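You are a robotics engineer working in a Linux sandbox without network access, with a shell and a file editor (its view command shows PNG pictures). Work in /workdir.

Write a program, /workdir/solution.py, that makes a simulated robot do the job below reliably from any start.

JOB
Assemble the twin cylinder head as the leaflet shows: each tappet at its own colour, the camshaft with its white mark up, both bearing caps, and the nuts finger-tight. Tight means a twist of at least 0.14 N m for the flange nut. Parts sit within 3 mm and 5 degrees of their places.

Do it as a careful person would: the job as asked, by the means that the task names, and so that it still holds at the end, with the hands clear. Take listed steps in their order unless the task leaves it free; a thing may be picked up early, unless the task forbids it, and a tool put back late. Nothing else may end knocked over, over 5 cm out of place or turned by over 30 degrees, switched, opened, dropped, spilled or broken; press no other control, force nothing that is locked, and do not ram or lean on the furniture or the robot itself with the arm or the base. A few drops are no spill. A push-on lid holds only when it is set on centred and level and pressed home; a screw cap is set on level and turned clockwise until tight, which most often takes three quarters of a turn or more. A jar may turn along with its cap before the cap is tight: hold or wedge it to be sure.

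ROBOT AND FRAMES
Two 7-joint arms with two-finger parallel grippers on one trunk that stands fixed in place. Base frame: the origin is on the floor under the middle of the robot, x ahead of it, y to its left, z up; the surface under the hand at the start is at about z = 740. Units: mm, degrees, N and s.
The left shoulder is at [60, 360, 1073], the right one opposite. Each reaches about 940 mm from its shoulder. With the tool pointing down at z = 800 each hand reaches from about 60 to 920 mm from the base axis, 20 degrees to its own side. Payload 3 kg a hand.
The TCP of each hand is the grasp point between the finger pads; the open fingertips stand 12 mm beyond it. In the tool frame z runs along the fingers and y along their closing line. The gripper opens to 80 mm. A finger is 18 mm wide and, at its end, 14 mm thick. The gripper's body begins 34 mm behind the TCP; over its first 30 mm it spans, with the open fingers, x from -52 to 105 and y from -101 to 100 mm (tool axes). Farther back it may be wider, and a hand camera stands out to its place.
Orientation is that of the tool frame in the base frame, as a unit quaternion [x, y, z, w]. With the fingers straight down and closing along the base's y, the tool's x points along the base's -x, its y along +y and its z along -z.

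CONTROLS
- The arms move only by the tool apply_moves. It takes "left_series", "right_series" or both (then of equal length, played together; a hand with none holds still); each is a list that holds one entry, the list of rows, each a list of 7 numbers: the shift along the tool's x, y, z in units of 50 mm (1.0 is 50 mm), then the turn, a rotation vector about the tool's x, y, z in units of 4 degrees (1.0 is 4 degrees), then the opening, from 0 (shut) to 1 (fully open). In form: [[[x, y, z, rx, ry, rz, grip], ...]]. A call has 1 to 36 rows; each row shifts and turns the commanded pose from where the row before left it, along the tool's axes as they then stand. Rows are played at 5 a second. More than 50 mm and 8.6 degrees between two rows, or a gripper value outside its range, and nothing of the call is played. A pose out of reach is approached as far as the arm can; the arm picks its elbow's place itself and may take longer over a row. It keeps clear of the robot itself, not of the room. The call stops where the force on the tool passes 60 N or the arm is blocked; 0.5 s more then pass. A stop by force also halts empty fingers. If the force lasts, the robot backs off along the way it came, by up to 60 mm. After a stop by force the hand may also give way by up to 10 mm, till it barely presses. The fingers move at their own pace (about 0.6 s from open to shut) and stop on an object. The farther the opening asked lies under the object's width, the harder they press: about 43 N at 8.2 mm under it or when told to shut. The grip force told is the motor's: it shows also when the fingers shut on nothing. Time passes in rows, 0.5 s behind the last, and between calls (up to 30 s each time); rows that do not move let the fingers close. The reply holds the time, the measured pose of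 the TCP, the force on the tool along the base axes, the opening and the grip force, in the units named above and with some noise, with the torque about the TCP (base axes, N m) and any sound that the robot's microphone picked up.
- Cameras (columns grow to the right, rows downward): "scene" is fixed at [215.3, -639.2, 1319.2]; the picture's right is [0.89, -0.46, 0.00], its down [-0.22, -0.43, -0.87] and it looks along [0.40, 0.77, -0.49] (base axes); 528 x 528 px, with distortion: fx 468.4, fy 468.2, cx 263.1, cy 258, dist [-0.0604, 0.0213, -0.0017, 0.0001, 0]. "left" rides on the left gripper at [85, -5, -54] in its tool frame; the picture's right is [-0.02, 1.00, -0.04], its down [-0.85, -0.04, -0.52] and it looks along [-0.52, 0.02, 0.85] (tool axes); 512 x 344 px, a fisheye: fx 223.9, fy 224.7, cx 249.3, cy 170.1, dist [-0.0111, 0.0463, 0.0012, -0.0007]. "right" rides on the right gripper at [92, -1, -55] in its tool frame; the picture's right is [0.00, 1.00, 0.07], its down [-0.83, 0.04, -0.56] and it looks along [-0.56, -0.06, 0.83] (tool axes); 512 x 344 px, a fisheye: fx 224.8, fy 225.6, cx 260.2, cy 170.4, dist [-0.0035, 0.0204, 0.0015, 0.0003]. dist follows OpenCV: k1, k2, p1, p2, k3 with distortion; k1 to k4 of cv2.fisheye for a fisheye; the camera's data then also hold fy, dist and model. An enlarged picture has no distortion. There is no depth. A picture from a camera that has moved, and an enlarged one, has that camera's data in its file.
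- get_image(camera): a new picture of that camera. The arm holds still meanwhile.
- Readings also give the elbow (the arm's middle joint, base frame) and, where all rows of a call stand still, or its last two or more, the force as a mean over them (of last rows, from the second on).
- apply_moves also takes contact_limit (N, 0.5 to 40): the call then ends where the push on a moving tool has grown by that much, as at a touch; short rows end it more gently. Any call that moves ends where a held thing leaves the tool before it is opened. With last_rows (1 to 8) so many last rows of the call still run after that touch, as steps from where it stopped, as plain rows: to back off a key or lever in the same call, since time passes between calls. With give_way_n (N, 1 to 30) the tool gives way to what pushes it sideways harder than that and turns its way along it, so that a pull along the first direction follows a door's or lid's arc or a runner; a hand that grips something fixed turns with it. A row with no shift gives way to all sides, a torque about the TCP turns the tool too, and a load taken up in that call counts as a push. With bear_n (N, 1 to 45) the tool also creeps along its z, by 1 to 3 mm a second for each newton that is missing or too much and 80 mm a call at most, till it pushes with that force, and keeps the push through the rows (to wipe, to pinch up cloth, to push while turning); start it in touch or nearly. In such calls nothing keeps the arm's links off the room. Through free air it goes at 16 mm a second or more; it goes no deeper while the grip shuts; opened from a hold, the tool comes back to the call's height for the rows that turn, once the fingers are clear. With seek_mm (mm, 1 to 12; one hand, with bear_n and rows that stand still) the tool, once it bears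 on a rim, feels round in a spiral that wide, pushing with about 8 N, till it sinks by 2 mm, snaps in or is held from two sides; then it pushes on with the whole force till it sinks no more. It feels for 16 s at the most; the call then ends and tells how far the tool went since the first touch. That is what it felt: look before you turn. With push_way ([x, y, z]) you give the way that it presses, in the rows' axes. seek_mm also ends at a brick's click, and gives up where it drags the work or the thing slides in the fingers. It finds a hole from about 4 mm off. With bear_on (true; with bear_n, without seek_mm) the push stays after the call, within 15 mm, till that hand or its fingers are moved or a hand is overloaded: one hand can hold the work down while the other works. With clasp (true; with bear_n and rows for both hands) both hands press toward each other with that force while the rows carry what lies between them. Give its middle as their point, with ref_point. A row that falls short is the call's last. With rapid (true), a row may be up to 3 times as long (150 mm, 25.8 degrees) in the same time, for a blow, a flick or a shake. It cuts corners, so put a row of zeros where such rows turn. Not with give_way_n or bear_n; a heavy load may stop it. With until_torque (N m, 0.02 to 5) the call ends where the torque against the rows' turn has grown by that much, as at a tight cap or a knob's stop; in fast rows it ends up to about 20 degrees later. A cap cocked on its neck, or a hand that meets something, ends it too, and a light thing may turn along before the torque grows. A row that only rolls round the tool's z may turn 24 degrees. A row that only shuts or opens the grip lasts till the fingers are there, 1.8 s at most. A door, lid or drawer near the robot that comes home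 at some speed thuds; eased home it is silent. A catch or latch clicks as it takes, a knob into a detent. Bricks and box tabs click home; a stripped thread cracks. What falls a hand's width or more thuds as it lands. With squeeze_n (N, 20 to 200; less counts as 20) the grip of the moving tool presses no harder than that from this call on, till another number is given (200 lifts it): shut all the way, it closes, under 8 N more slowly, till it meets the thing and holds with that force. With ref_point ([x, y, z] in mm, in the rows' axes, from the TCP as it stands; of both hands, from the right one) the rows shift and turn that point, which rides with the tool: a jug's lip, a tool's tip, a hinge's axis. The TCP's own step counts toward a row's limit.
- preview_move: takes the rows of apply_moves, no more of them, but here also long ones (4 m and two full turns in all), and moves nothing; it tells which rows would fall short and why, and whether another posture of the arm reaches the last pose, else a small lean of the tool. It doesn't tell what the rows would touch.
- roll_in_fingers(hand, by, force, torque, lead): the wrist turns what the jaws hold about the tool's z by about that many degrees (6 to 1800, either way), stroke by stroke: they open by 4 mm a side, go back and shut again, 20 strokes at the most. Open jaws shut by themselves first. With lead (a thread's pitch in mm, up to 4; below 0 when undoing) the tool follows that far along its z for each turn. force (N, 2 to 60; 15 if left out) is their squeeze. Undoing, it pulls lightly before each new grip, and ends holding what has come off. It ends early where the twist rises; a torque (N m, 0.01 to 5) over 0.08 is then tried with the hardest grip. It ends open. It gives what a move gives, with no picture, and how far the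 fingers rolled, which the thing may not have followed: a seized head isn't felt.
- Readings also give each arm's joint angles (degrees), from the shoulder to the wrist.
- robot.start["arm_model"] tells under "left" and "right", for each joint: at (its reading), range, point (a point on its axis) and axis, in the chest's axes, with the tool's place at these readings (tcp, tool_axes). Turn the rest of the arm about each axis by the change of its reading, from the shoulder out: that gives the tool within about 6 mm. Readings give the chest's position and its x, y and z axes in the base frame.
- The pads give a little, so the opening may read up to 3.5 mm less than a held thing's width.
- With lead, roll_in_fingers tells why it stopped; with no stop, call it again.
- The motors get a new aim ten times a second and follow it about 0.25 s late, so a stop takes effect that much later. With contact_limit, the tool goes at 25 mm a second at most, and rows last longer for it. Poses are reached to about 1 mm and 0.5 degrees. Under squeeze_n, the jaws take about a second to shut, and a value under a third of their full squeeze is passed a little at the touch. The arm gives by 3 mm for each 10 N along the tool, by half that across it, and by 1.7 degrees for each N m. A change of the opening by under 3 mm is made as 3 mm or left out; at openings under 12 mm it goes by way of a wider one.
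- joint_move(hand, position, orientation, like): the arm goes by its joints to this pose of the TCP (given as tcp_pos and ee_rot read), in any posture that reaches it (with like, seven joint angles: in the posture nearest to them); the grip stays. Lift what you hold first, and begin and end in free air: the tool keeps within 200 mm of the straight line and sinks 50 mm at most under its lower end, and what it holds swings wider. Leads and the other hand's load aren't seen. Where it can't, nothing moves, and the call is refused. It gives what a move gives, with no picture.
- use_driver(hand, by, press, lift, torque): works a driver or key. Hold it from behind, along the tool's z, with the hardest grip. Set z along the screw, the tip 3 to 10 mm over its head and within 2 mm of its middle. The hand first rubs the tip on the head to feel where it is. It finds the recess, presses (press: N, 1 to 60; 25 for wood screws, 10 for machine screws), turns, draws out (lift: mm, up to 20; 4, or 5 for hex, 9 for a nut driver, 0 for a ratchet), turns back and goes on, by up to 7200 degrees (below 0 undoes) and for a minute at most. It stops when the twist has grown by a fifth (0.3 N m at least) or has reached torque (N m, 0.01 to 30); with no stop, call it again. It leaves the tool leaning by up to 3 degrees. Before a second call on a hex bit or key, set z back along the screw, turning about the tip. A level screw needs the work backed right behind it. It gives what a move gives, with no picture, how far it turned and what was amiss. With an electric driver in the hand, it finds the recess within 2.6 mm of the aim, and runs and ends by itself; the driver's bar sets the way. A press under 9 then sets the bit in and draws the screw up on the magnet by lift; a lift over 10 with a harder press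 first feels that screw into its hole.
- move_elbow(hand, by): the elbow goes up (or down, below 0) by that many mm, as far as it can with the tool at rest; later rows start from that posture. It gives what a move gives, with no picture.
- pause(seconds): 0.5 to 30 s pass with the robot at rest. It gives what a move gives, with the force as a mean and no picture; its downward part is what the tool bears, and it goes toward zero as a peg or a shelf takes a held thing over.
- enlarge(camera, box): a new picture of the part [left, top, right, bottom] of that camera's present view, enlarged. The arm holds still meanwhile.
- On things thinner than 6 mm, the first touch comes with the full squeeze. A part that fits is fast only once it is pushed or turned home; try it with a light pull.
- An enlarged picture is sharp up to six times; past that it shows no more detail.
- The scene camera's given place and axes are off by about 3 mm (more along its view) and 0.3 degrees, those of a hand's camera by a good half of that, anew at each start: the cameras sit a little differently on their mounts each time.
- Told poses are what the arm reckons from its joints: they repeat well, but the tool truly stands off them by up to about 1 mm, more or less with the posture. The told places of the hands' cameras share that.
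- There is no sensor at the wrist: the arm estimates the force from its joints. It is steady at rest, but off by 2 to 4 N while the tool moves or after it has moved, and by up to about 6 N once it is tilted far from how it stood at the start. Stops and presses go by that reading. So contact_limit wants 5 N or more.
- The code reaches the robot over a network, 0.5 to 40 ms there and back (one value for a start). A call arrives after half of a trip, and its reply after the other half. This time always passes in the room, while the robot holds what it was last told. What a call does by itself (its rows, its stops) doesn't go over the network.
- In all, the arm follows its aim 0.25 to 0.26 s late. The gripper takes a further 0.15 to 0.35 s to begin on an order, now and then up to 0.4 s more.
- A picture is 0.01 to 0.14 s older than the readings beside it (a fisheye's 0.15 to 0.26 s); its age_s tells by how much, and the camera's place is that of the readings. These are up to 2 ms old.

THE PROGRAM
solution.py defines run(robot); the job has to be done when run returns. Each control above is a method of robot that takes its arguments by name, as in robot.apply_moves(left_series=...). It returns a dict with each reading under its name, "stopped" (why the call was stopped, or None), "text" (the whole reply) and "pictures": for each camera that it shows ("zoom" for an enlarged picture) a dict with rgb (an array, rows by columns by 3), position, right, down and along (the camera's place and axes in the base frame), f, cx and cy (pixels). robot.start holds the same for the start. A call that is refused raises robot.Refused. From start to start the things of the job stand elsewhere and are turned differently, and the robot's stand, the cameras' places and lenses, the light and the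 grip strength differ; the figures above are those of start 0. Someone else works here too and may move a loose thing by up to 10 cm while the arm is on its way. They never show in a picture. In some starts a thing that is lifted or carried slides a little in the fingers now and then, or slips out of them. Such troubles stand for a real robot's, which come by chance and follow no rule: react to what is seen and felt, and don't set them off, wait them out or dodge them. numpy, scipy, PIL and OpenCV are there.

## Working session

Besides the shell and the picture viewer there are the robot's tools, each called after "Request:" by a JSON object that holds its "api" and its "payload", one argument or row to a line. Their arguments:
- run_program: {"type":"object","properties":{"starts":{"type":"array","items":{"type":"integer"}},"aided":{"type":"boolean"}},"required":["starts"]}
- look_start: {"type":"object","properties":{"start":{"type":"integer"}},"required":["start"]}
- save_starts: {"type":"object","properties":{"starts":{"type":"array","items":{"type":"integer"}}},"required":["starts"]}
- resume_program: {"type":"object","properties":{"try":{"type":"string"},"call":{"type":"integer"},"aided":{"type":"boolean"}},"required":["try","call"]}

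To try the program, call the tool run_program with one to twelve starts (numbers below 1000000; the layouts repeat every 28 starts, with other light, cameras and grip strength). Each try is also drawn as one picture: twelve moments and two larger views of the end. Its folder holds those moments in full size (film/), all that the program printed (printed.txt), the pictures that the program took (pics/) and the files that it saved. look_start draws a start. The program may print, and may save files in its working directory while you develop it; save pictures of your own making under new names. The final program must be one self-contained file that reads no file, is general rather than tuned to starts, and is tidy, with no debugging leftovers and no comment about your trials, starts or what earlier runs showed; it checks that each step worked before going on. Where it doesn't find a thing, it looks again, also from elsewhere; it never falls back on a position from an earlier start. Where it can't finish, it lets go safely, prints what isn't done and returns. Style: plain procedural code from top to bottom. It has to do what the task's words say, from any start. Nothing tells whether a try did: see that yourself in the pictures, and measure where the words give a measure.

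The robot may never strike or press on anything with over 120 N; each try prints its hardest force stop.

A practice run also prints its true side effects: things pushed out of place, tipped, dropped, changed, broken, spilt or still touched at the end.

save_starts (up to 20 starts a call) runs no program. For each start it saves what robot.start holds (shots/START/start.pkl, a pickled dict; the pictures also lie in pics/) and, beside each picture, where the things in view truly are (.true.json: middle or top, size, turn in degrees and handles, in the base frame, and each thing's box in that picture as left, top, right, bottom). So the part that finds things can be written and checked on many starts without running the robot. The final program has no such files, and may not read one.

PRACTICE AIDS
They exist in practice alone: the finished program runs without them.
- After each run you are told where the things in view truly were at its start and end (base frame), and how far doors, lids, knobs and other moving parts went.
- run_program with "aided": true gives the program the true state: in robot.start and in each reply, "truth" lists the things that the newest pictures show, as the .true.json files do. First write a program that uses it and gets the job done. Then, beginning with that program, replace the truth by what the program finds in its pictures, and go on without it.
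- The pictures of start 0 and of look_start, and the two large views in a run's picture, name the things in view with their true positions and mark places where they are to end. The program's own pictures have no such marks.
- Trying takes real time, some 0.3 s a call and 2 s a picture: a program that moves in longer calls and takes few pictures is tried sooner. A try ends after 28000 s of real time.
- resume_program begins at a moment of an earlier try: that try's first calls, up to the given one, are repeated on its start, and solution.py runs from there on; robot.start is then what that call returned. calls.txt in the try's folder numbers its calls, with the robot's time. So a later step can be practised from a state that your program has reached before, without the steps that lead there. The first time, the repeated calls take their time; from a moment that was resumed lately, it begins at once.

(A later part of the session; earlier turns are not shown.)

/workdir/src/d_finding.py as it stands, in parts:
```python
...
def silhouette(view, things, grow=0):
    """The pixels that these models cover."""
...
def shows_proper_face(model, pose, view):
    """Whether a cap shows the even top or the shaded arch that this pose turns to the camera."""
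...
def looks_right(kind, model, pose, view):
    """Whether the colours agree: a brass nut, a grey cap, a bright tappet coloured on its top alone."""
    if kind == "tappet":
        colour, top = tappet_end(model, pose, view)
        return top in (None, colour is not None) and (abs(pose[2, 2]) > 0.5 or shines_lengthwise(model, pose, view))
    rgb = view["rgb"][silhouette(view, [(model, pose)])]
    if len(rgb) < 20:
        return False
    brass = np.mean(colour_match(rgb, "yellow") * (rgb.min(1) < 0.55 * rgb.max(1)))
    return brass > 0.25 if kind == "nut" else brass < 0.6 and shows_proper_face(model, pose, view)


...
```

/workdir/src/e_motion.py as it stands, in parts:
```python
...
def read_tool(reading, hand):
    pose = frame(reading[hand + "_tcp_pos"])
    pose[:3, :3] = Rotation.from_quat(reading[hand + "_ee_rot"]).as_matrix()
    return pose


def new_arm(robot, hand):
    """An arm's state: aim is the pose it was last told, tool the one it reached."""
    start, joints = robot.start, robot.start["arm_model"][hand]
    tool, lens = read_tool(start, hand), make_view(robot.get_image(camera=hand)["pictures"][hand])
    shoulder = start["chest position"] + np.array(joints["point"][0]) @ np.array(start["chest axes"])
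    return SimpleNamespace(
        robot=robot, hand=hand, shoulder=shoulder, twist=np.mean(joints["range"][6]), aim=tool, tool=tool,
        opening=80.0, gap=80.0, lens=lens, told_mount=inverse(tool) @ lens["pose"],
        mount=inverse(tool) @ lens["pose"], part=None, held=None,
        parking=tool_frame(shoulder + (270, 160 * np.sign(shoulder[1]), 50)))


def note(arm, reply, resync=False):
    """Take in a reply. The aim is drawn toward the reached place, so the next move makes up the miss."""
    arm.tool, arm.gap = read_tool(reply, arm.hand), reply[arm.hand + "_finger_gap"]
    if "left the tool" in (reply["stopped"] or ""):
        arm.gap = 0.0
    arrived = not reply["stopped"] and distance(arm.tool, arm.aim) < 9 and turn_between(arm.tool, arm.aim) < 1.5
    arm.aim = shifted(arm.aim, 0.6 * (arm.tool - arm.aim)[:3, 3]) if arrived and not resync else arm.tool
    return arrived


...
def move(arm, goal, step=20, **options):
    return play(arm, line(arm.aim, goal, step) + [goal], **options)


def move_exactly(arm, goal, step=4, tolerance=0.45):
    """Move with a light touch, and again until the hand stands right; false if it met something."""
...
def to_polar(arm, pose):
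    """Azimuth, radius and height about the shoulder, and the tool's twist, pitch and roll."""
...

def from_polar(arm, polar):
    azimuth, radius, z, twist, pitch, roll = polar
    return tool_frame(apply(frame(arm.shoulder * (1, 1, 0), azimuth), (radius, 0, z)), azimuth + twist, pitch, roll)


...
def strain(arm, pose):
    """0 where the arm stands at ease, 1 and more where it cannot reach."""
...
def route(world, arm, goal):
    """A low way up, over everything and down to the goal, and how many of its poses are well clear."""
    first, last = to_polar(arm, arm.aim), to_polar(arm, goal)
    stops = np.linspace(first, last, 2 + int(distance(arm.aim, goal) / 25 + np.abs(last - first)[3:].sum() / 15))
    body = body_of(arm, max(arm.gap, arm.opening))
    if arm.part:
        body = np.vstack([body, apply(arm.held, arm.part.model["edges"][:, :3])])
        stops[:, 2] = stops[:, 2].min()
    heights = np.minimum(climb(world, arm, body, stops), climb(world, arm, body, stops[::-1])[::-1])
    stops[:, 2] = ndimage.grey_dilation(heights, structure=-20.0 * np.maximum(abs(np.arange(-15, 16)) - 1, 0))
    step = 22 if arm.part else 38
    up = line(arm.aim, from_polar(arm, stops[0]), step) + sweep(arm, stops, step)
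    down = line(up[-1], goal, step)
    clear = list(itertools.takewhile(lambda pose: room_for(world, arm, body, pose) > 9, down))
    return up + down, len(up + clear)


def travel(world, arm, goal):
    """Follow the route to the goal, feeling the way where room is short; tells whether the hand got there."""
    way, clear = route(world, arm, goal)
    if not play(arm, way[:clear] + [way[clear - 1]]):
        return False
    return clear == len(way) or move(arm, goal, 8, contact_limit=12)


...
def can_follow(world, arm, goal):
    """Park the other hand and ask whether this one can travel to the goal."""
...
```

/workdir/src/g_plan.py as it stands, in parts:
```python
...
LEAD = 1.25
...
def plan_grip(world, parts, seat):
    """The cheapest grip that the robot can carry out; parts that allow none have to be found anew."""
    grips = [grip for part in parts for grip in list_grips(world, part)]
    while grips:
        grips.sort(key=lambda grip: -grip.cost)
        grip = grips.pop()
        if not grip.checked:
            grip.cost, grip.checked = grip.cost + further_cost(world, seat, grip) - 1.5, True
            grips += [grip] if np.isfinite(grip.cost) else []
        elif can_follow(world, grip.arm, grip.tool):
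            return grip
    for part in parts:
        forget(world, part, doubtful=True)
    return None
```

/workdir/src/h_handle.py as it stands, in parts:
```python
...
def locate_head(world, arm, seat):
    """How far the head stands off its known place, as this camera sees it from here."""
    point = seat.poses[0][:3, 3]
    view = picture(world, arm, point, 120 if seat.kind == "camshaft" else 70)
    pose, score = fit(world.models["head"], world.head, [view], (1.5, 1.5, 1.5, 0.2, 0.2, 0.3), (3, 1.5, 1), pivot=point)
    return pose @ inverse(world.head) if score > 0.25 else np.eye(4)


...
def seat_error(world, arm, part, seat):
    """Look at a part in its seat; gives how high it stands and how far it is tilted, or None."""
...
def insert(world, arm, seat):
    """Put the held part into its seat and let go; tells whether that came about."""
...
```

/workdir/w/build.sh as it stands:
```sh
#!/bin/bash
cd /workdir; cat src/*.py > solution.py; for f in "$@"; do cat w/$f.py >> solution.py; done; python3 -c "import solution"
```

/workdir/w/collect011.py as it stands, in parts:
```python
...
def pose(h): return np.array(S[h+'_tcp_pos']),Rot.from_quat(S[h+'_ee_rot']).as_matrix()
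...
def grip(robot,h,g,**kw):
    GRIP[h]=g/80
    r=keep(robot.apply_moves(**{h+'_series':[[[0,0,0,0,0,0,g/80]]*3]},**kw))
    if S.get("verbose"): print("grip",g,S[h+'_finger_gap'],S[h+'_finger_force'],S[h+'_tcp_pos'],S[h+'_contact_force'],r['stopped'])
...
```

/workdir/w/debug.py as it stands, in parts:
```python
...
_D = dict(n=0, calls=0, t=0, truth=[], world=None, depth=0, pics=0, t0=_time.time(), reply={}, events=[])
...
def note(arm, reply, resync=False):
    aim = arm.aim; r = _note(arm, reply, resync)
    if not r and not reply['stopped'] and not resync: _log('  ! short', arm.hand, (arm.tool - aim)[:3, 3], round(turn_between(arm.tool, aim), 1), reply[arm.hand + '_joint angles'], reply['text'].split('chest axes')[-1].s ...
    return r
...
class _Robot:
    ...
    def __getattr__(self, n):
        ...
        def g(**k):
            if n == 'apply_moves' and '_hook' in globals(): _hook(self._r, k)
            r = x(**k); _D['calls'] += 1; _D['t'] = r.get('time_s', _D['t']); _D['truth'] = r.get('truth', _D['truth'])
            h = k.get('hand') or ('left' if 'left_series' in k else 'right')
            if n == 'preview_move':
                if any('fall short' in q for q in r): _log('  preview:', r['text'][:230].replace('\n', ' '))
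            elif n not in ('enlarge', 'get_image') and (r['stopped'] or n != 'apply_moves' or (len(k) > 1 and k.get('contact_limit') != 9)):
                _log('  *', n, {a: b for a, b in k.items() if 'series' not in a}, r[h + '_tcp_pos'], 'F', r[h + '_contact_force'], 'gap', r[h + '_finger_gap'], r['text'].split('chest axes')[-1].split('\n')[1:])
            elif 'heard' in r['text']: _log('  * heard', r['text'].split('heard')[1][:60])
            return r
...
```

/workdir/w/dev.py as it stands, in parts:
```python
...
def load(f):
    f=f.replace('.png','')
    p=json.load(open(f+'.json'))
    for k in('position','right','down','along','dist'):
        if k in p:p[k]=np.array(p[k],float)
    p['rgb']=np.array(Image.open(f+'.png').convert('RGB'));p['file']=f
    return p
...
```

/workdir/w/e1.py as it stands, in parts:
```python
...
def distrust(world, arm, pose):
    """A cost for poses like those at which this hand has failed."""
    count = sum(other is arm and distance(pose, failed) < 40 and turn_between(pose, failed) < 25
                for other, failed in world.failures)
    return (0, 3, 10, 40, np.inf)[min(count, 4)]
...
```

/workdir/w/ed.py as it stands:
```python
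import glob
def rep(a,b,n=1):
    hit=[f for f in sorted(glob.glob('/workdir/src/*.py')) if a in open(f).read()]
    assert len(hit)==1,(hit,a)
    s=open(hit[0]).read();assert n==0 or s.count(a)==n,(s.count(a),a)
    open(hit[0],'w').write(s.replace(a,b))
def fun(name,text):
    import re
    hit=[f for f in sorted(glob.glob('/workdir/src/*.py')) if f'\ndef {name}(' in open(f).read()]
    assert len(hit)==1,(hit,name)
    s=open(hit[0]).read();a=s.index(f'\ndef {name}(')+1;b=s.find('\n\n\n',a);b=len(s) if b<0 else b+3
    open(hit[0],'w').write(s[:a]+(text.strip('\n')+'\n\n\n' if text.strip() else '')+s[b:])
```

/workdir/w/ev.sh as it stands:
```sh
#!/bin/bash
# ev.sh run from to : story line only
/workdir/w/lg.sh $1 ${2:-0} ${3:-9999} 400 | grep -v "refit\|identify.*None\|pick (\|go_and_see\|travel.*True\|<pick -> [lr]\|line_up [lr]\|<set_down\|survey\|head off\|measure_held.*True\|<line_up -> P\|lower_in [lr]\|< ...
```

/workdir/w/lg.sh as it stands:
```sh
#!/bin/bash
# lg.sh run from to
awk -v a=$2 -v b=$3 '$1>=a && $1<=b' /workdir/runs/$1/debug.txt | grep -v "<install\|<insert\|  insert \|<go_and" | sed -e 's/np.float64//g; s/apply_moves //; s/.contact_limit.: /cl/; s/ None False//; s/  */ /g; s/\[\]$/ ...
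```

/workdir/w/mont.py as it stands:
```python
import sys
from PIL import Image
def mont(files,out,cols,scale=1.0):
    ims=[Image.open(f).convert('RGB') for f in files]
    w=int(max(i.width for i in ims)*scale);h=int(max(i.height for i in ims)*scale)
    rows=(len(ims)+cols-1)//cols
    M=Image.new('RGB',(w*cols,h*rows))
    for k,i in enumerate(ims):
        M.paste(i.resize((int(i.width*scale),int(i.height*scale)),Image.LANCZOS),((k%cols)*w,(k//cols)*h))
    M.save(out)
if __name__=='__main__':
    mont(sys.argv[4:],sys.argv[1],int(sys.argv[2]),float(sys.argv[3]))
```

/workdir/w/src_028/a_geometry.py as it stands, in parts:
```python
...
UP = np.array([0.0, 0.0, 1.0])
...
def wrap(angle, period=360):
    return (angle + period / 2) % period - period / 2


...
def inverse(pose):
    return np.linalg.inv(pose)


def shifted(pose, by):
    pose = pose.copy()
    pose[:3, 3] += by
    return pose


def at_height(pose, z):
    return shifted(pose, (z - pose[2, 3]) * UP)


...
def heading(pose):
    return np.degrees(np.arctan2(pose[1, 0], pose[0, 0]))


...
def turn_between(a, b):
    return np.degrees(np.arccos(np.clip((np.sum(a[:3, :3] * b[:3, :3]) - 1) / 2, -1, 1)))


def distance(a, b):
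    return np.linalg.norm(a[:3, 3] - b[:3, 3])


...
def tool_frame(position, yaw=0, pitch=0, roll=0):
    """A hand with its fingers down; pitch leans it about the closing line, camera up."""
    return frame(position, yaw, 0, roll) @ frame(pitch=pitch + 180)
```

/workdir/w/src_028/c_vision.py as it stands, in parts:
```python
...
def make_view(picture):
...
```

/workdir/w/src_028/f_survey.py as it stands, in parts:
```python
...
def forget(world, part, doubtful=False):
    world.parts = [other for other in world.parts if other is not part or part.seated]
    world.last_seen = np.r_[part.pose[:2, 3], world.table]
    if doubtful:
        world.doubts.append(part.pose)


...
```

```bash
cd /workdir && grep "identify.*nut.*t[89]" runs/030_start149/debug.txt | head -3 | cut -c1-140; python3 w/mont.py w/m.png 3 0.7 runs/030_start143/o0040.jpg runs/030_start143/o0041.jpg runs/030_start149/o0145.jpg runs/030_start149/o0146.jpg runs/030_start149/o0346.jpg; w/ev.sh 030_start141 240 500 150 | grep -v "err\|\*" | head -50
```

```text
  37    41    identify   [557.35 135.35 733.93] 30 -> (nut,P([548.7 153.9 742. ] y12.5 t95.8)) [1.6s]
 248 575 install seat[646 221 874]
 250 581 plan right P([ 642 -161 749 ] y-0 t156.0) w23 c3 
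 252 588 forget {nut P([ 639 -161 738] y-0 t0.4) False None} doubtful=True -> None 
 252 588 look_again right {nut P([ 639 -161 738] y-0 t0.4) False None} -> False [1.1s]
 252 588 <pick -> None [1.8s]
 257 593 id 30 -> (nut,P([ 703 -135 738] y29 t0.2)) [1.4s]
 258 593 plan right P([ 687 -245 749 ] y-77 t156.0) w23 c2 
 260 600 id 10 -> (nut,P([ 686 -242 738] y42 t0.1)) [1.1s]
 261 600 plan right P([ 687 -245 749] y-78 t156.0) w23 c2 
 264 609 shut 12.1
 266 609 preview: right hand would fall short: row 10, 11, 12, 13, 14, 15, 16, 17, 18, 19, 21 (row 10: joint 1, 7 at its end (1 is at the shoulder); s
 268 609 preview: right hand would fall short: row 12, 13, 14, 15, 16, 17, 18, 19, 20, 22 (row 12: joint 1, 7 at its end (1 is at the shoulder); short
 270 609 preview: right hand would fall short: row 14, 15, 16, 17, 18, 19, 20 (row 14: joint 1, 7 at its end (1 is at the shoulder); short by 36 mm an
 272 609 preview: right hand would fall short: row 10, 11, 12, 13, 14, 15, 16, 17, 18, 19, 21 (row 10: joint 1, 7 at its end (1 is at the shoulder); s
 274 609 preview: right hand would fall short: row 9, 10, 11, 12, 13, 14, 15, 16, 17, 18, 19, 21 (row 9: joint 1, 7 at its end (1 is at the shoulder);
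 275 609 <line_up -> None [2.8s]
 275 609 set_down right seat
 280 625 forget {nut P([ 580 -106 738] y29 t0.4) False None} -> None 
 284 629 id 30 -> (nut,P([ 579 -107 738] y29 t0.2)) [1.2s]
 286 636 plan left P([ 579 -107 747] y-30 t179.9) w23 c-0 
 289 645 id 10 -> (nut,P([ 580 -107 739] y29 t0.2)) [1.0s]
 290 645 plan left P([ 580 -106 748] y-30 t179.9) w23 c-1 
 293 653 shut 12.1
 321 868 install seat[736 43 874]
 324 879 plan right P([ 705 -136 748] y-30 t168.0) w23 c2 
 326 886 id 10 -> (nut,P([ 703 -136 738] y41 t0.0)) 
 327 886 plan right P([ 704 -138 749] y-78 t168.0) w23 c1 
 329 891 id 10 -> (nut,P([ 704 -135 738] y41 t0.1)) [1.1s]
 330 891 plan right P([ 704 -137 749] y-78 t168.0) w23 c1 
 333 900 shut 12.1
 335 900 preview: right hand would fall short: row 8, 9, 10, 11, 12, 13, 14, 15, 16, 17, 18, 19, 20, 23 (row 8: joint 1, 7 at its end (1 is at the sho
 337 900 preview: right hand would fall short: row 10, 11, 12, 13, 14, 15, 16, 17, 18, 19, 20, 23 (row 10: joint 1, 7 at its end (1 is at the shoulder
 339 900 preview: right hand would fall short: row 15, 16, 17, 18, 19 (row 15: joint 1, 7 at its end (1 is at the shoulder); short by 15 mm and 1 degr
 341 900 preview: right hand would fall short: row 8, 9, 10, 11, 12, 13, 14, 15, 16, 17, 18, 19, 20, 23 (row 8: joint 1, 7 at its end (1 is at the sho
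 343 900 preview: right hand would fall short: row 8, 9, 10, 11, 12, 13, 14, 15, 16, 17, 18, 19, 20, 23 (row 8: joint 1, 7 at its end (1 is at the sho
 344 900 <line_up -> None [2.5s]
 344 900 set_down right seat
 345 900 preview: right hand would fall short: row 10, 11, 14, 16 (row 10: joint 1, 7 at its end (1 is at the shoulder); short by 19 mm and 2 degrees;
 350 916 forget {nut P([ 578 -108 738] y89 t0.4) False None} -> None 
 355 919 id 30 -> (nut,P([ 578 -109 738] y29 t0.2)) [1.3s]
 357 927 plan left P([ 578 -109 747] y-30 t179.8) w23 c1 
 360 936 id 10 -> (nut,P([ 578 -107 737] y29 t0.1)) [1.2s]
 361 936 plan left P([ 578 -107 746] y-30 t179.9) w23 c0 
 364 944 shut 12.1
 390 1125 install seat[681 33 874]
 390 1125 forget {nut P([687 -38 738 ] y-102 t101.0) False None} doubtful=True -> None 
 390 1125 plan None 
 390 1125 <pick -> None 
 395 1139 id 30 -> (nut,P([687 -39 738] y-104 t101.5)) [1.3s]
 396 1139 plan right P([688 -43 750 ] y82 t155.4) w22 c39 
```

View /workdir/w/m.png

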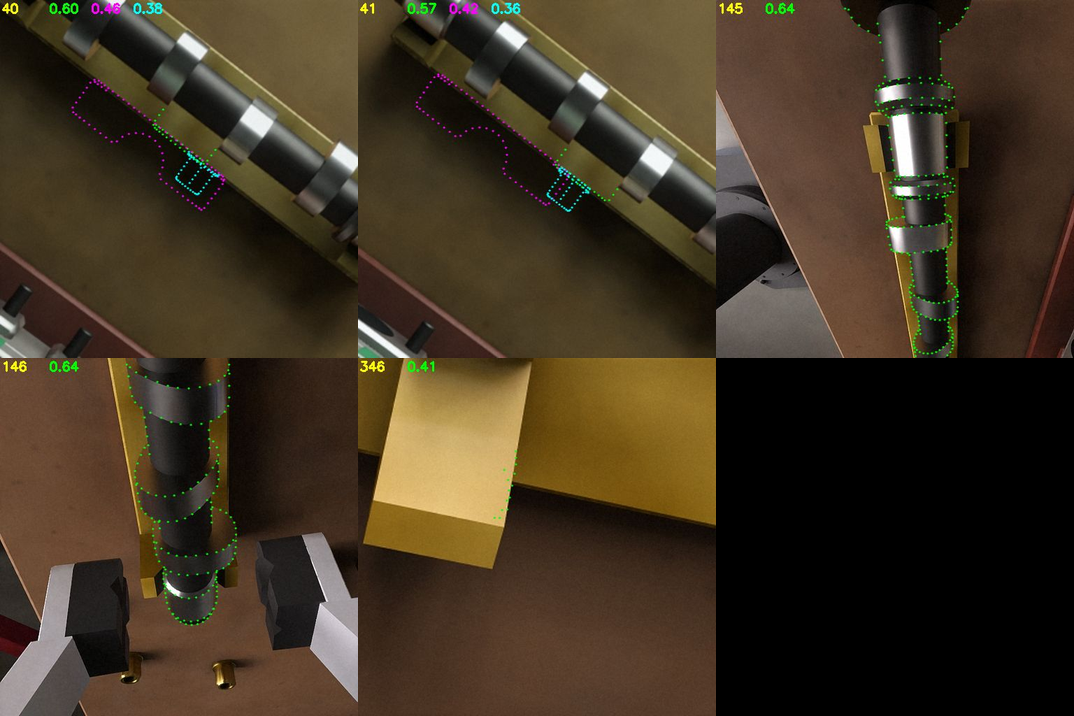

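```bash
cd /workdir && python3 - <<'EOF'
import pickle,numpy as np
np.set_printoptions(precision=2,suppress=True,linewidth=200)
S=pickle.load(open('shots/0/start.pkl','rb'))
for h in('left','right'):
    for k,v in S['arm_model'][h].items(): print(h,k,np.array(v).round(2).tolist())
EOF
cat runs/0{25,26,28,29,30}*/debug.txt | grep -o "preview: [a-z]* hand.*(row [0-9]*: [^;(]*" | sed 's/hand would.*(row [0-9]*://' | sort | uniq -c | sort -rn | head -14; grep -h "! short" runs/0{25,26,28,29}*/debug.txt | sed 's/  */ /g' | awk 'NR%6==0' | cut -c1-130 | head -20
```

```text
left at [7.73, -5.56, 5.31, 127.76, 0.63, 57.81, 12.7]
left range [[-164.0, 164.0], [-99.0, 99.0], [-164.0, 164.0], [6.0, 174.0], [-164.0, 164.0], [-33.0, 179.0], [-209.0, 119.0]]
left point [[60.0, 360.0, 0.0], [60.0, 360.0, 0.0], [29.6, 364.1, 314.5], [109.6, 345.6, 322.5], [469.3, 263.6, 187.6], [469.3, 263.6, 187.6], [555.1, 244.3, 80.5]]
left axis [[0.0, 0.0, -1.0], [0.13, 0.99, 0.0], [0.1, -0.01, -1.0], [0.23, 0.97, 0.01], [-0.83, 0.19, 0.53], [0.22, 0.98, -0.0], [0.0, 0.0, 1.0]]
     51 preview: right  joint 7 at its end 
     38 preview: right  joint 1, 7 at its end 
     29 preview: right  joint 1 at its end 
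     28 preview: left  the arm is stretched
      4 preview: right  the arm is stretched
      1 preview: right  joint 1, 3, 7 at its end 
      1 preview: right  joint 1, 2 at its end 
 323 563 ! short left [ 2.62 -1.83 8.66] 0.7 [33.1, 60.1, 7.7, 72.3, -46.6, 19.1, -126.9] ['hardest press of base, trunk or arm so
 102 173 ! short left [-1.76 -0.07 1.98] 3.4 [14.5, 75.1, 31.3, 23.6, -15.9, 121.8, -98.4] []
 114 205 ! short left [-1.56 1.63 -0.02] 3.5 [14.4, 70.8, 24.4, 30.8, -9.6, 118.2, -99.1] []
 326 603 ! short right [ 0.49 -1.74 9.32] 0.5 [163.5, -99.1, -95.3, 112.6, -100.8, 88.4, 4.2] []Traceback (most recent call last):
  File "<stdin>", line 5, in <module>
numpy._core._exceptions._UFuncOutputCastingError: Cannot cast ufunc 'multiply' output from dtype('float64') to dtype('bool') with casting rule 'same_kind'
```

```bash
cd /workdir && cat > w/e2.py <<'EOF'
import sys; sys.path.insert(0,'w')
from ed import *
rep('''    rgb = view["rgb"][silhouette(view, [(model, pose)])]
    if len(rgb) < 20:
''','''    rgb = view["rgb"][silhouette(view, [(model, pose)])]
    if len(rgb) < 20 or kind == "cap" and not shows_proper_face(model, pose, view):
''')
rep("brass < 0.6 and shows_proper_face(model, pose, view)","brass < 0.6")
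rep('''        opening=80.0, gap=80.0, lens=lens, told_mount=inverse(tool) @ lens["pose"],
        mount=inverse(tool) @ lens["pose"], part=None, held=None,
''','''        joints=start[hand + "_joint angles"], opening=80.0, gap=80.0, part=None, held=None,
        lens=lens, told_mount=inverse(tool) @ lens["pose"], mount=inverse(tool) @ lens["pose"],
''')
rep('''    arm.tool, arm.gap = read_tool(reply, arm.hand), reply[arm.hand + "_finger_gap"]
''','''    arm.tool = read_tool(reply, arm.hand)
    arm.joints, arm.gap = reply[arm.hand + "_joint angles"], reply[arm.hand + "_finger_gap"]
''')
rep('''def from_polar(arm, polar):''','''def stance(arm):
    """The hand's present polar place, its twist counted the way that the last joint has gone."""
    polar = to_polar(arm, arm.aim)
    polar[3] = arm.joints[6] + wrap(polar[3] - arm.joints[6])
    return polar


def from_polar(arm, polar):''')
rep("first, last = to_polar(arm, arm.aim), to_polar(arm, goal)","first, last = stance(arm), to_polar(arm, goal)")
fun('tighten','''
def stand_over_nut(world, nut):
    """Bring a hand upright over a nut, with its pads facing two flats; gives that arm."""
    options = []
    for arm, yaw in itertools.product(world.arms, range(0, 360, 60)):
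        tool = tool_frame(nut.pose[:3, 3] + 35 * UP, heading(nut.pose) + yaw)
        detour = abs(to_polar(arm, tool) - stance(arm))[3] / 90 + distance(arm.aim, tool) / 150
        options.append((4 * strain(arm, tool) + detour + distrust(world, arm, tool), arm, tool))
    for _, arm, tool in sorted(options, key=lambda option: option[0]):
        arm.opening = 24.0
        if can_follow(world, arm, tool) and travel(world, arm, tool):
            return arm
    raise RuntimeError("no hand gets to a nut to turn it")


def turn_nut(arm, torque):
    """Turn the nut between the fingers until something stops that; tells whether it was the torque."""
    for _ in range(3):
        reply = arm.robot.roll_in_fingers(hand=arm.hand, by=900, lead=LEAD, torque=torque)
        note(arm, reply, resync=True)
        if reply["stopped"]:
            return "torque asked" in reply["stopped"]
    return False


def tighten(world, arm, nut, seat):
    """Run a nut down its stud until it lies on the cap and takes the torque."""
    torques, tight = [0.2, 0.2, 0.17, 0.15, 0.15], False
    for _ in range(8):
        seat.offset = locate_head(world, arm, seat)
        error = seat_error(world, arm, nut, seat)
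        if error is None:
            forget(world, nut)
            return False
        down = error[0] < 1.5
        if down and tight:
            return True
        if not torques:
            break
        arm = stand_over_nut(world, nut)
        stud = at_height(locate_head(world, arm, seat) @ seat.poses[0], nut.pose[2, 3] + 12 - 3 * world.scale)
        hover, tight = arm.aim, False
        if move_exactly(arm, shifted(hover, (stud - hover)[:3, 3])):
            tight = turn_nut(arm, torques.pop(0) if down else torques[0])
        else:
            world.failures.append((arm, hover))
        move(arm, at_height(arm.aim, hover[2, 3]), 8)
    raise RuntimeError("a nut does not come tight")
''')
s=open('w/debug.py').read()
s=s.replace("""            if n == 'preview_move':""","""            if h + '_joint angles' in r:
                with open('joints.txt', 'a') as f: print([_D['calls'], n, h, r[h + '_joint angles'], r[h + '_elbow'], r[h + '_tcp_pos'], r[h + '_ee_rot']], file=f)
            if n == 'preview_move':""")
open('w/debug.py','w').write(s)
EOF
python3 w/e2.py && w/build.sh debug; cat w/quick.py
```

```text
def tighten(world, arm, nut, seat):
    e = seat_error(world, arm, nut, seat)
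    if e is None: forget(world, nut)
    return e is not None
_is_home = is_home
def is_home(e): return _is_home(e) or (e is not None and _tb.extract_stack()[-2].name == 'inspect' and 5 < e[0] < 10)
```

Request:
{"api": "run_program", "payload": {
  "starts": [141,143,147,148],
  "aided": true
}}

```text
start 141: the program ran to its end; ended at 1278 s after 5865 calls; force stops 0; side effects: none; picture: runs/031_start141/film.png
truly, at the start (base frame, mm): red tappet middle [436.0, 366.0, 745.0], turned 84.0 degrees; yellow tappet middle [673.0, 397.0, 745.0], turned -89.0 degrees; green tappet middle [400.0, 323.0, 745.0], turned -118.0 degrees; blue tappet middle [545.0, 350.0, 745.0], turned 39.0 degrees; camshaft middle [512.0, 112.0, 765.0], turned -79.0 degrees; bearing cap middle [792.0, -85.0, 741.0], turned 174.0 degrees; bearing cap middle [783.0, -209.0, 741.0], turned 175.0 degrees; flange nut middle [612.0, -113.0, 739.0], turned 25.0 degrees; flange nut middle [640.0, -161.0, 739.0], turned -3.0 degrees; flange nut middle [625.0, -81.0, 739.0], turned 162.0 degrees; flange nut middle [687.0, -242.0, 739.0], turned -168.0 degrees
truly, at the end (base frame, mm): red tappet middle [680.0, 191.0, 823.0], turned 5.0 degrees; yellow tappet middle [687.0, 152.0, 823.0], turned -48.0 degrees; green tappet middle [695.0, 113.0, 823.0], turned -163.0 degrees; blue tappet middle [703.0, 74.0, 823.0], turned -160.0 degrees; camshaft middle [689.0, 146.0, 850.0], turned -79.0 degrees; bearing cap middle [792.0, -85.0, 741.0], turned 174.0 degrees; bearing cap middle [784.0, -211.0, 741.0], turned 172.0 degrees; flange nut middle [612.0, -113.0, 739.0], turned 25.0 degrees; flange nut middle [640.0, -161.0, 739.0], turned -3.0 degrees; flange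 nut middle [625.0, -81.0, 739.0], turned 162.0 degrees; flange nut middle [687.0, -242.0, 739.0], turned -168.0 degrees
Stopped: a cap is nowhere to be seen
Not fitted: cap, cap, nut, nut, nut, nut
TRUE tap4 0.9/0 cam1 1.2/1 cap2 285.9/0 nut4 307.2/0
real 2712 cpu 762 travel@96 line_up@96 travel@127 line_up@127 line_up@139 travel@202 line_up@202 pick@2046 travel@2080 pick@3876 travel@3879 pick@5743 travel@5777 travel@5810 travel@5817 travel@5823 travel@5831 travel@5835 travel@5843 travel@5849 travel@5853 travel@5857 travel@5862

start 143: the program ran to its end; ended at 1360 s after 659 calls; force stops 0; side effects: none; picture: runs/031_start143/film.png
truly, at the start (base frame, mm): red tappet middle [534.0, 418.0, 759.0], turned 35.0 degrees; yellow tappet middle [618.0, 474.0, 759.0], turned 137.0 degrees; green tappet middle [634.0, 417.0, 759.0], turned 78.0 degrees; blue tappet middle [593.0, 548.0, 759.0], turned 109.0 degrees; camshaft middle [550.0, 166.0, 777.0], turned -90.0 degrees; bearing cap middle [697.0, -41.0, 755.0], turned -74.0 degrees; bearing cap middle [571.0, -40.0, 755.0], turned -158.0 degrees; flange nut middle [705.0, -123.0, 753.0], turned -14.0 degrees; flange nut middle [621.0, -178.0, 753.0], turned 26.0 degrees; flange nut middle [619.0, -48.0, 753.0], turned 49.0 degrees; flange nut middle [745.0, -159.0, 753.0], turned 112.0 degrees; leaflet middle [970.0, -18.0, 870.0], turned -96.0 degrees
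truly, at the end (base frame, mm): red tappet middle [730.0, 210.0, 831.0], turned -56.0 degrees; yellow tappet middle [730.0, 174.0, 831.0], turned 138.0 degrees; green tappet middle [730.0, 137.0, 831.0], turned 79.0 degrees; blue tappet middle [731.0, 99.0, 831.0], turned 104.0 degrees; camshaft middle [730.0, 168.0, 856.0], turned -90.0 degrees; bearing cap middle [730.0, 67.0, 865.0], turned -90.0 degrees; bearing cap middle [729.0, 243.0, 865.0], turned -90.0 degrees; flange nut middle [757.0, 67.0, 880.0], turned 165.0 degrees; flange nut middle [703.0, 243.0, 880.0], turned -152.0 degrees; flange nut middle [755.0, 243.0, 880.0], turned -126.0 degrees; flange nut middle [705.0, 67.0, 880.0], turned -32.0 degrees
The cylinder head is assembled.
TRUE tap4 1.4/0 cam1 1.6/1 cap2 2.2/0 nut4 2.0/0
real 1278 cpu 160 travel@316 travel@335 travel@342 travel@354 travel@365 look_again@368 pick@368 travel@369 travel@378 travel@387 travel@390 travel@393 travel@397 travel@400 travel@403 travel@406 travel@409 travel@412 travel@415 travel@418 travel@421 travel@424 travel@434 travel@447 travel@449 travel@452 travel@455 travel@464 travel@536 travel@599 travel@606 travel@620 travel@631 travel@635 travel@639 travel@656

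start 147: the program ran to its end; ended at 27 s after 26 calls; force stops 0; side effects: none; picture: runs/031_start147/film.png
truly, at the start (base frame, mm): red tappet middle [747.0, 303.0, 744.0], turned -12.0 degrees; yellow tappet middle [664.0, 363.0, 744.0], turned -150.0 degrees; green tappet middle [587.0, 248.0, 744.0], turned 165.0 degrees; blue tappet middle [520.0, 221.0, 744.0], turned -64.0 degrees; camshaft middle [544.0, 23.0, 766.0], turned -95.0 degrees; bearing cap middle [782.0, -264.0, 740.0], turned 121.0 degrees; bearing cap middle [528.0, -358.0, 740.0], turned 116.0 degrees; flange nut middle [498.0, -235.0, 738.0], turned 77.0 degrees; flange nut middle [609.0, -405.0, 738.0], turned 87.0 degrees; flange nut middle [671.0, -279.0, 738.0], turned 99.0 degrees; flange nut middle [622.0, -340.0, 738.0], turned 107.0 degrees
truly, at the end (base frame, mm): red tappet middle [747.0, 303.0, 744.0], turned -12.0 degrees; yellow tappet middle [664.0, 363.0, 744.0], turned -150.0 degrees; green tappet middle [587.0, 248.0, 744.0], turned 165.0 degrees; blue tappet middle [520.0, 221.0, 744.0], turned -64.0 degrees; camshaft middle [544.0, 23.0, 766.0], turned -95.0 degrees; bearing cap middle [782.0, -264.0, 740.0], turned 121.0 degrees; bearing cap middle [528.0, -358.0, 740.0], turned 116.0 degrees; flange nut middle [498.0, -235.0, 738.0], turned 77.0 degrees; flange nut middle [609.0, -405.0, 738.0], turned 87.0 degrees; flange nut middle [671.0, -279.0, 738.0], turned 99.0 degrees; flange nut middle [622.0, -340.0, 738.0], turned 107.0 degrees; leaflet middle [980.0, -81.0, 865.0], turned -87.0 degrees
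Stopped: no hand gets to where it could see the work
Not fitted: all parts
real 21 cpu 2 travel@26

start 148: the program ran to its end; ended at 2709 s after 953 calls; force stops 0; side effects: none; picture: runs/031_start148/film.png
truly, at the start (base frame, mm): red tappet middle [474.0, 258.0, 754.0], turned 104.0 degrees; yellow tappet middle [588.0, 324.0, 754.0], turned -106.0 degrees; green tappet middle [499.0, 339.0, 754.0], turned 94.0 degrees; blue tappet middle [343.0, 280.0, 754.0], turned 1.0 degrees; camshaft middle [406.0, 125.0, 773.0], turned -87.0 degrees; bearing cap middle [587.0, -67.0, 750.0], turned -21.0 degrees; bearing cap middle [588.0, -208.0, 750.0], turned -109.0 degrees; flange nut middle [364.0, -3.0, 748.0], turned 176.0 degrees; flange nut middle [566.0, -317.0, 748.0], turned 138.0 degrees; flange nut middle [466.0, -26.0, 748.0], turned -102.0 degrees; flange nut middle [420.0, -94.0, 748.0], turned -108.0 degrees; leaflet middle [833.0, 115.0, 874.0], turned -100.0 degrees
truly, at the end (base frame, mm): red tappet middle [584.0, 178.0, 830.0], turned 17.0 degrees; yellow tappet middle [586.0, 139.0, 830.0], turned -105.0 degrees; green tappet middle [588.0, 100.0, 830.0], turned 96.0 degrees; blue tappet middle [590.0, 61.0, 830.0], turned 94.0 degrees; camshaft middle [586.0, 134.0, 857.0], turned -87.0 degrees; bearing cap middle [592.0, 28.0, 866.0], turned -88.0 degrees; bearing cap middle [582.0, 213.0, 866.0], turned -88.0 degrees; flange nut middle [619.0, 29.0, 881.0], turned -99.0 degrees; flange nut middle [564.0, 26.0, 881.0], turned -120.0 degrees; flange nut middle [555.0, 211.0, 881.0], turned -3.0 degrees; flange nut middle [610.0, 214.0, 881.0], turned -23.0 degrees
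The cylinder head is assembled.
TRUE tap4 1.8/0 cam1 3.1/0 cap2 3.5/0 nut4 2.4/0
real 2692 cpu 150 travel@170 travel@174 travel@182 travel@185 travel@191 travel@194 travel@199 travel@205 travel@208 travel@211 travel@214 travel@217 line_up@219 travel@220 travel@232 travel@235 travel@238 travel@248 travel@265 travel@268 travel@271 travel@279 travel@283 travel@285 travel@296 travel@299 travel@304 travel@310 travel@333 travel@341 travel@351 travel@357 travel@364 travel@367 travel@373 travel@379 travel@400 travel@412 travel@418 travel@428 travel@432 travel@436 travel@442 travel@455 travel@469 travel@481 travel@493 travel@495 pick@495 travel@496 travel@498 travel@500 travel@504 travel@510 travel@521 travel@532 travel@545 travel@549 travel@555 travel@569 travel@580 travel@594 travel@605 travel@616 travel@776 travel@895 travel@903 travel@914 travel@925 travel@929 travel@933 travel@950
```

```bash
cd /workdir && w/lg.sh 031_start147 8 30 260 | cut -c1-260 | head -20; cut -c1-150 runs/031_start147/joints.txt | tail -6; w/lg.sh 031_start148 165 176 230 | grep -v refit; awk -F'[][,]' '$2>150 && $2<176' runs/031_start148/joints.txt | cut -c1-130
```

```text
 9 8 travel left P([ 563.9 130.5 1087.3] y-0.0 t168.0) -> True 
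 10 8 find_head 740.00 -> (P([716.6 -8. 738.5] y-95.5 t0.0),0.64) 
 10 8 go_and_see [ 636.29 160.34 1158.47] [798.49 64.54 738.47] (right)
 11 14 travel left P([ 329.9 520.1 1123. ] y-0.0 t180.0) -> True 
 13 21 travel right P([ 646.8 85.4 1096. ] y-80.0 t168.0) -> True 
 15 21 go_and_see [ 609.17 -166.48 1146.63] [ 791.74 -101.06 726.63] (right)
 16 21 preview: right hand would fall short: row 7, 8, 9, 10, 11, 12, 13, 14, 15, 16, 17, 18, 19 (row 7: joint 7 at its end (1 is at the shoulder); short by 4.0 mm and 5.0 degrees; another posture of the arm reaches the last pose)
 17 21 preview: right hand would fall short: row 8, 9, 10, 11, 12, 13, 14, 15, 16, 17, 18, 19 (row 8: joint 7 at its end (1 is at the shoulder); short by 11.0 mm and 12.0 degrees; another posture of the arm reaches the last pose)
 18 21 preview: right hand would fall short: row 7, 8, 9, 10, 11, 12, 13, 14, 15, 16, 17, 18, 19 (row 7: joint 7 at its end (1 is at the shoulder); short by 10.0 mm and 11.0 degrees; another posture of the arm reaches the last pose)
 19 21 preview: right hand would fall short: row 8, 9, 10, 11, 12, 13, 14, 15, 16, 17, 18, 19 (row 8: joint 7 at its end (1 is at the shoulder); short by 13.0 mm and 13.0 degrees; another posture of the arm reaches the last pose)
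 20 21 preview: right hand would fall short: row 7, 8, 9, 10, 11, 12, 13, 14, 15, 16, 17, 18, 19 (row 7: joint 7 at its end (1 is at the shoulder); short by 5.0 mm and 6.0 degrees; another posture of the arm reaches the last pose)
 21 21 preview: right hand would fall short: row 7, 8, 9, 10, 11, 12, 13, 14, 15, 16, 17, 18, 19 (row 7: joint 7 at its end (1 is at the shoulder); short by 11.0 mm and 13.0 degrees; another posture of the arm reaches the last pose)
 22 21 preview: right hand would fall short: row 8, 9, 10, 11, 12, 13, 14, 15, 16, 17, 18, 19, 20 (row 8: joint 7 at its end (1 is at the shoulder); short by 7.0 mm and 8.0 degrees; another posture of the arm reaches the last pose)
 23 21 preview: right hand would fall short: row 8, 9, 10, 11, 12, 13, 14, 15, 16, 17, 18, 19, 20 (row 8: joint 7 at its end (1 is at the shoulder); short by 10.0 mm and 10.0 degrees; another posture of the arm reaches the last pose)
 24 21 preview: right hand would fall short: row 6, 7, 8, 9, 10, 11, 12, 13, 14, 15, 16, 17, 18, 19 (row 6: joint 7 at its end (1 is at the shoulder); short by 4.0 mm and 4.0 degrees; another posture of the arm reaches the last pose)
 25 21 preview: right hand would fall short: row 6, 7, 8, 9, 10, 11, 12, 13, 14, 15, 16, 17, 18 (row 6: joint 7 at its end (1 is at the shoulder); short by 3.0 mm and 5.0 degrees; another posture of the arm reaches the last pose)
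 26 26 ! short right [180.98 362.91 -15.33] 152.3 [79.8, 83.8, -113.2, 94.1, 90.9, 107.8, 118.7] 
 26 26 travel right P([ 329.9 -519.9 1123. ] y-0.0 t180.0) -> False 
[5, 'apply_moves', 'right', [0.2, -11.9, 4.4, 133.3, 1.1, 58.5, 4.0], [75.1, -353.8, 1398.9], [532.7, -320.0, 1062.2], [0.0, 1.0, 0.0, 0.0]]
[7, 'apply_moves', 'right', [-14.1, -46.6, -13.3, 150.7, -9.9, 75.3, -20.9], [-113.8, -336.1, 1349.1], [329.9, -519.9, 1122.7], [0.0, 1.0, 0.0, 0.0]]
[9, 'apply_moves', 'left', [19.3, 7.1, 3.8, 105.3, 4.3, 78.8, 21.8], [172.1, 314.9, 1376.0], [563.7, 130.2, 1087.1], [0.0, 0.994, 0.0, -0.105]]
[11, 'apply_moves', 'left', [-5.7, -48.2, -20.0, 150.2, -15.2, 76.8, -16.0], [-125.9, 370.1, 1342.1], [329.8, 521.1, 1123.4], [0.002, 1.0, 0.0, -0.001
[13, 'apply_moves', 'right', [23.8, 32.7, 15.5, 71.1, 2.4, 71.9, 115.6], [269.0, -243.9, 1296.0], [646.0, 85.2, 1096.2], [0.637, 0.764, 0.066, -0.079]
[26, 'apply_moves', 'right', [79.8, 83.8, -113.2, 94.1, 90.9, 107.8, 118.7], [189.0, -68.0, 1139.1], [657.7, -89.3, 1101.1], [0.913, 0.399, 0.08, -0.0
 165 242 preview: right hand would fall short: row 9, 10, 11, 12, 13, 14, 15, 16, 17, 18, 19, 20, 21, 22, 23, 24 (row 9: joint 7 at its end (1 is at the shoulder); short by 13.0 mm and 9.0 degrees; another posture of the arm reach
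 166 242 preview: right hand would fall short: row 9, 10, 11, 12, 13, 14, 15, 16, 17, 18, 19, 20, 21, 22, 23, 24 (row 9: joint 7 at its end (1 is at the shoulder); short by 15.0 mm and 11.0 degrees; another posture of the arm reac
 167 242 preview: right hand would fall short: row 11, 12, 13, 14, 15, 16, 17, 18, 19, 20, 21, 22 (row 11: joint 7 at its end (1 is at the shoulder); short by 14.0 mm and 11.0 degrees; another posture of the arm reaches the last p
 168 242 preview: right hand would fall short: row 11, 12, 13, 14, 15, 16, 17, 18, 19, 20, 21, 22 (row 11: joint 7 at its end (1 is at the shoulder); short by 14.0 mm and 11.0 degrees; another posture of the arm reaches the last p
 169 242 preview: right hand would fall short: row 11, 12, 13, 14, 15, 16, 17, 18, 19, 20, 21, 22 (row 11: joint 7 at its end (1 is at the shoulder); short by 14.0 mm and 11.0 degrees; another posture of the arm reaches the last p
 170 251 ! short right [123.98 240.78 -32.35] 113.5 [91.8, 77.2, -106.9, 117.8, 85.5, 90.6, 118.9] 
 170 251 travel right P([ 329.9 -519.9 1122.8] y-0.0 t180.0) -> False 
 171 251 preview: left hand would fall short: row 15, 16, 17, 18, 19, 20, 21 (row 15: the arm would meet the other arm; short by 4.0 mm and 0.0 degrees; another posture of the arm reaches the last pose)
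 172 251 preview: right hand would fall short: row 2, 3, 4, 5, 6, 7, 8, 9, 10, 11, 12, 13, 14, 15, 16 (row 2: joint 7 at its end (1 is at the shoulder); short by 0.0 mm and 3.0 degrees; another posture of the arm reaches the last 
 173 251 preview: right hand would fall short: row 3, 4, 5, 6, 7, 8, 9, 10, 11, 12, 13, 14, 15, 16, 17 (row 3: joint 7 at its end (1 is at the shoulder); short by 1.0 mm and 5.0 degrees; another posture of the arm reaches the last
 174 253 ! short right [268.39 327.97 -55.78] 160.1 [89.0, 85.1, -110.6, 118.2, 90.8, 97.9, 118.7] 
 174 253 travel right P([ 329.9 -519.9 1122.8] y-0.0 t180.0) -> False 
 175 253 preview: left hand would fall short: row 15, 16, 17, 18, 19, 20, 21 (row 15: the arm would meet the other arm; short by 29.0 mm and 1.0 degrees; another posture of the arm reaches the last pose)
 176 253 preview: right hand would fall short: row 5, 6, 7, 8, 9, 10, 11, 12, 13, 14, 15, 16, 17, 18, 19, 20, 21, 22, 23, 24, 25, 29 (row 5: joint 7 at its end (1 is at the shoulder); short by 7.0 mm and 4.0 degrees; another postu
[152, 'apply_moves', 'right', [14.7, 43.5, 32.0, 91.3, -19.4, 47.0, -41.7], [308.9, -249.8, 1254.1], [586.4, 119.5, 886.2], [0.723
[156, 'apply_moves', 'right', [14.5, 44.2, 32.0, 91.5, -19.3, 46.0, -42.0], [310.8, -249.9, 1251.1], [587.0, 119.3, 879.2], [0.722
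[157, 'apply_moves', 'right', [15.1, 45.9, 31.2, 91.3, -20.0, 44.3, -41.8], [315.0, -247.1, 1242.2], [586.7, 119.8, 861.0], [0.722
[158, 'apply_moves', 'right', [15.1, 46.0, 31.1, 91.3, -20.0, 44.2, -41.8], [316.1, -247.0, 1241.1], [587.1, 119.7, 859.9], [0.722
[159, 'apply_moves', 'right', [14.2, 43.0, 32.4, 91.2, -18.6, 47.4, -42.3], [307.0, -252.0, 1256.9], [587.8, 119.8, 894.4], [0.722
[161, 'apply_moves', 'right', [22.5, 28.9, 11.6, 85.6, 20.3, 66.6, 84.0], [260.1, -258.9, 1310.1], [615.2, 64.9, 1036.8], [0.486, 
[170, 'apply_moves', 'right', [91.8, 77.2, -106.9, 117.8, 85.5, 90.6, 118.9], [130.1, -55.0, 1165.8], [621.2, -181.0, 1063.8], [0.
[174, 'apply_moves', 'right', [89.0, 85.1, -110.6, 118.2, 90.8, 97.9, 118.7], [142.9, -48.9, 1129.1], [619.9, -186.0, 1065.5], [0.
```

```bash
cd /workdir && python3 - <<'EOF'
import pickle,numpy as np
S=pickle.load(open('shots/0/start.pkl','rb'))
for h in('left','right'):
    m=S['arm_model'][h];print(h,list(m),m['range'],m['axis'][6],m['axis'][0],m['tool_axes'],[m[k] for k in m if k not in('at','range','point','axis','tcp','tool_axes')])
EOF
grep -n "twist" src/e_motion.py | cut -c1-150
```

```text
left ['at', 'range', 'point', 'axis', 'slides', 'tcp', 'tool_axes'] [[-164.0, 164.0], [-99.0, 99.0], [-164.0, 164.0], [6.0, 174.0], [-164.0, 164.0], [-33.0, 179.0], [-209.0, 119.0]] [0.0005, 0.0002, 1.0] [0.0, 0.0, -1.0] [[-1.0, -0.0002, 0.0005], [-0.0002, 1.0, -0.0002], [-0.0005, -0.0002, -1.0]] [[False, False, False, False, False, False, False]]
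right ['at', 'range', 'point', 'axis', 'slides', 'tcp', 'tool_axes'] [[-164.0, 164.0], [-99.0, 99.0], [-164.0, 164.0], [6.0, 174.0], [-164.0, 164.0], [-33.0, 179.0], [-209.0, 119.0]] [-0.0016, -0.001, -1.0] [0.0, 0.0, 1.0] [[-1.0, -0.001, 0.0016], [-0.001, 1.0, -0.001], [-0.0016, -0.001, -1.0]] [[False, False, False, False, False, False, False]]
16:        robot=robot, hand=hand, shoulder=shoulder, twist=np.mean(joints["range"][6]), aim=tool, tool=tool,
88:    """Azimuth, radius and height about the shoulder, and the tool's twist, pitch and roll."""
92:    return np.array([azimuth, np.hypot(x, y), pose[2, 3], arm.twist + wrap(yaw - azimuth - arm.twist),
97:    """The hand's present polar place, its twist counted the way that the last joint has gone."""
104:    azimuth, radius, z, twist, pitch, roll = polar
105:    return tool_frame(apply(frame(arm.shoulder * (1, 1, 0), azimuth), (radius, 0, z)), azimuth + twist, pitch, roll)
126:    twist = wrap(np.degrees(np.arctan2(-pose[0, 1], pose[1, 1]) - np.arctan2(y, x)) - arm.twist)
129:    return max(0.0, (np.linalg.norm(wrist) - 630) / 75, (290 - nearest) / 60, (abs(twist) - 110) / 42)
```

```bash
cd /workdir && cat > w/e3.py <<'EOF'
import sys; sys.path.insert(0,'w')
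from ed import *
fun('new_arm','''
def new_arm(robot, hand):
    """An arm's state: aim is the pose it was last told, tool the one it reached.

    sense is the way its last joint turns the hand, twist the middle of that joint's range.
    """
    start, joints = robot.start, robot.start["arm_model"][hand]
    tool, lens = read_tool(start, hand), make_view(robot.get_image(camera=hand)["pictures"][hand])
    shoulder = start["chest position"] + np.array(joints["point"][0]) @ np.array(start["chest axes"])
    sense = -np.sign(np.dot(joints["axis"][6], joints["tool_axes"][2]))
    return SimpleNamespace(
        robot=robot, hand=hand, shoulder=shoulder, sense=sense, twist=sense * np.mean(joints["range"][6]),
        aim=tool, tool=tool, joints=start[hand + "_joint angles"], opening=80.0, gap=80.0, part=None, held=None,
        lens=lens, told_mount=inverse(tool) @ lens["pose"], mount=inverse(tool) @ lens["pose"],
        parking=tool_frame(shoulder + (270, 160 * np.sign(shoulder[1]), 50)))
''')
rep('''    polar = to_polar(arm, arm.aim)
    polar[3] = arm.joints[6] + wrap(polar[3] - arm.joints[6])
''','''    polar, turned = to_polar(arm, arm.aim), arm.sense * arm.joints[6]
    polar[3] = turned + wrap(polar[3] - turned)
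''')
rep('''        elif can_follow(world, grip.arm, grip.tool):
            return grip
''','''        elif can_follow(world, grip.arm, grip.tool):
            return grip
        else:
            grips = [other for other in grips if other.arm is not grip.arm or other.part is not grip.part
                     or turn_between(other.tool, grip.tool) > 10]
''')
EOF
python3 w/e3.py && w/build.sh debug; rm -rf runs/031_start141/pics runs/031_start148/pics
```

```text
(no output)
```

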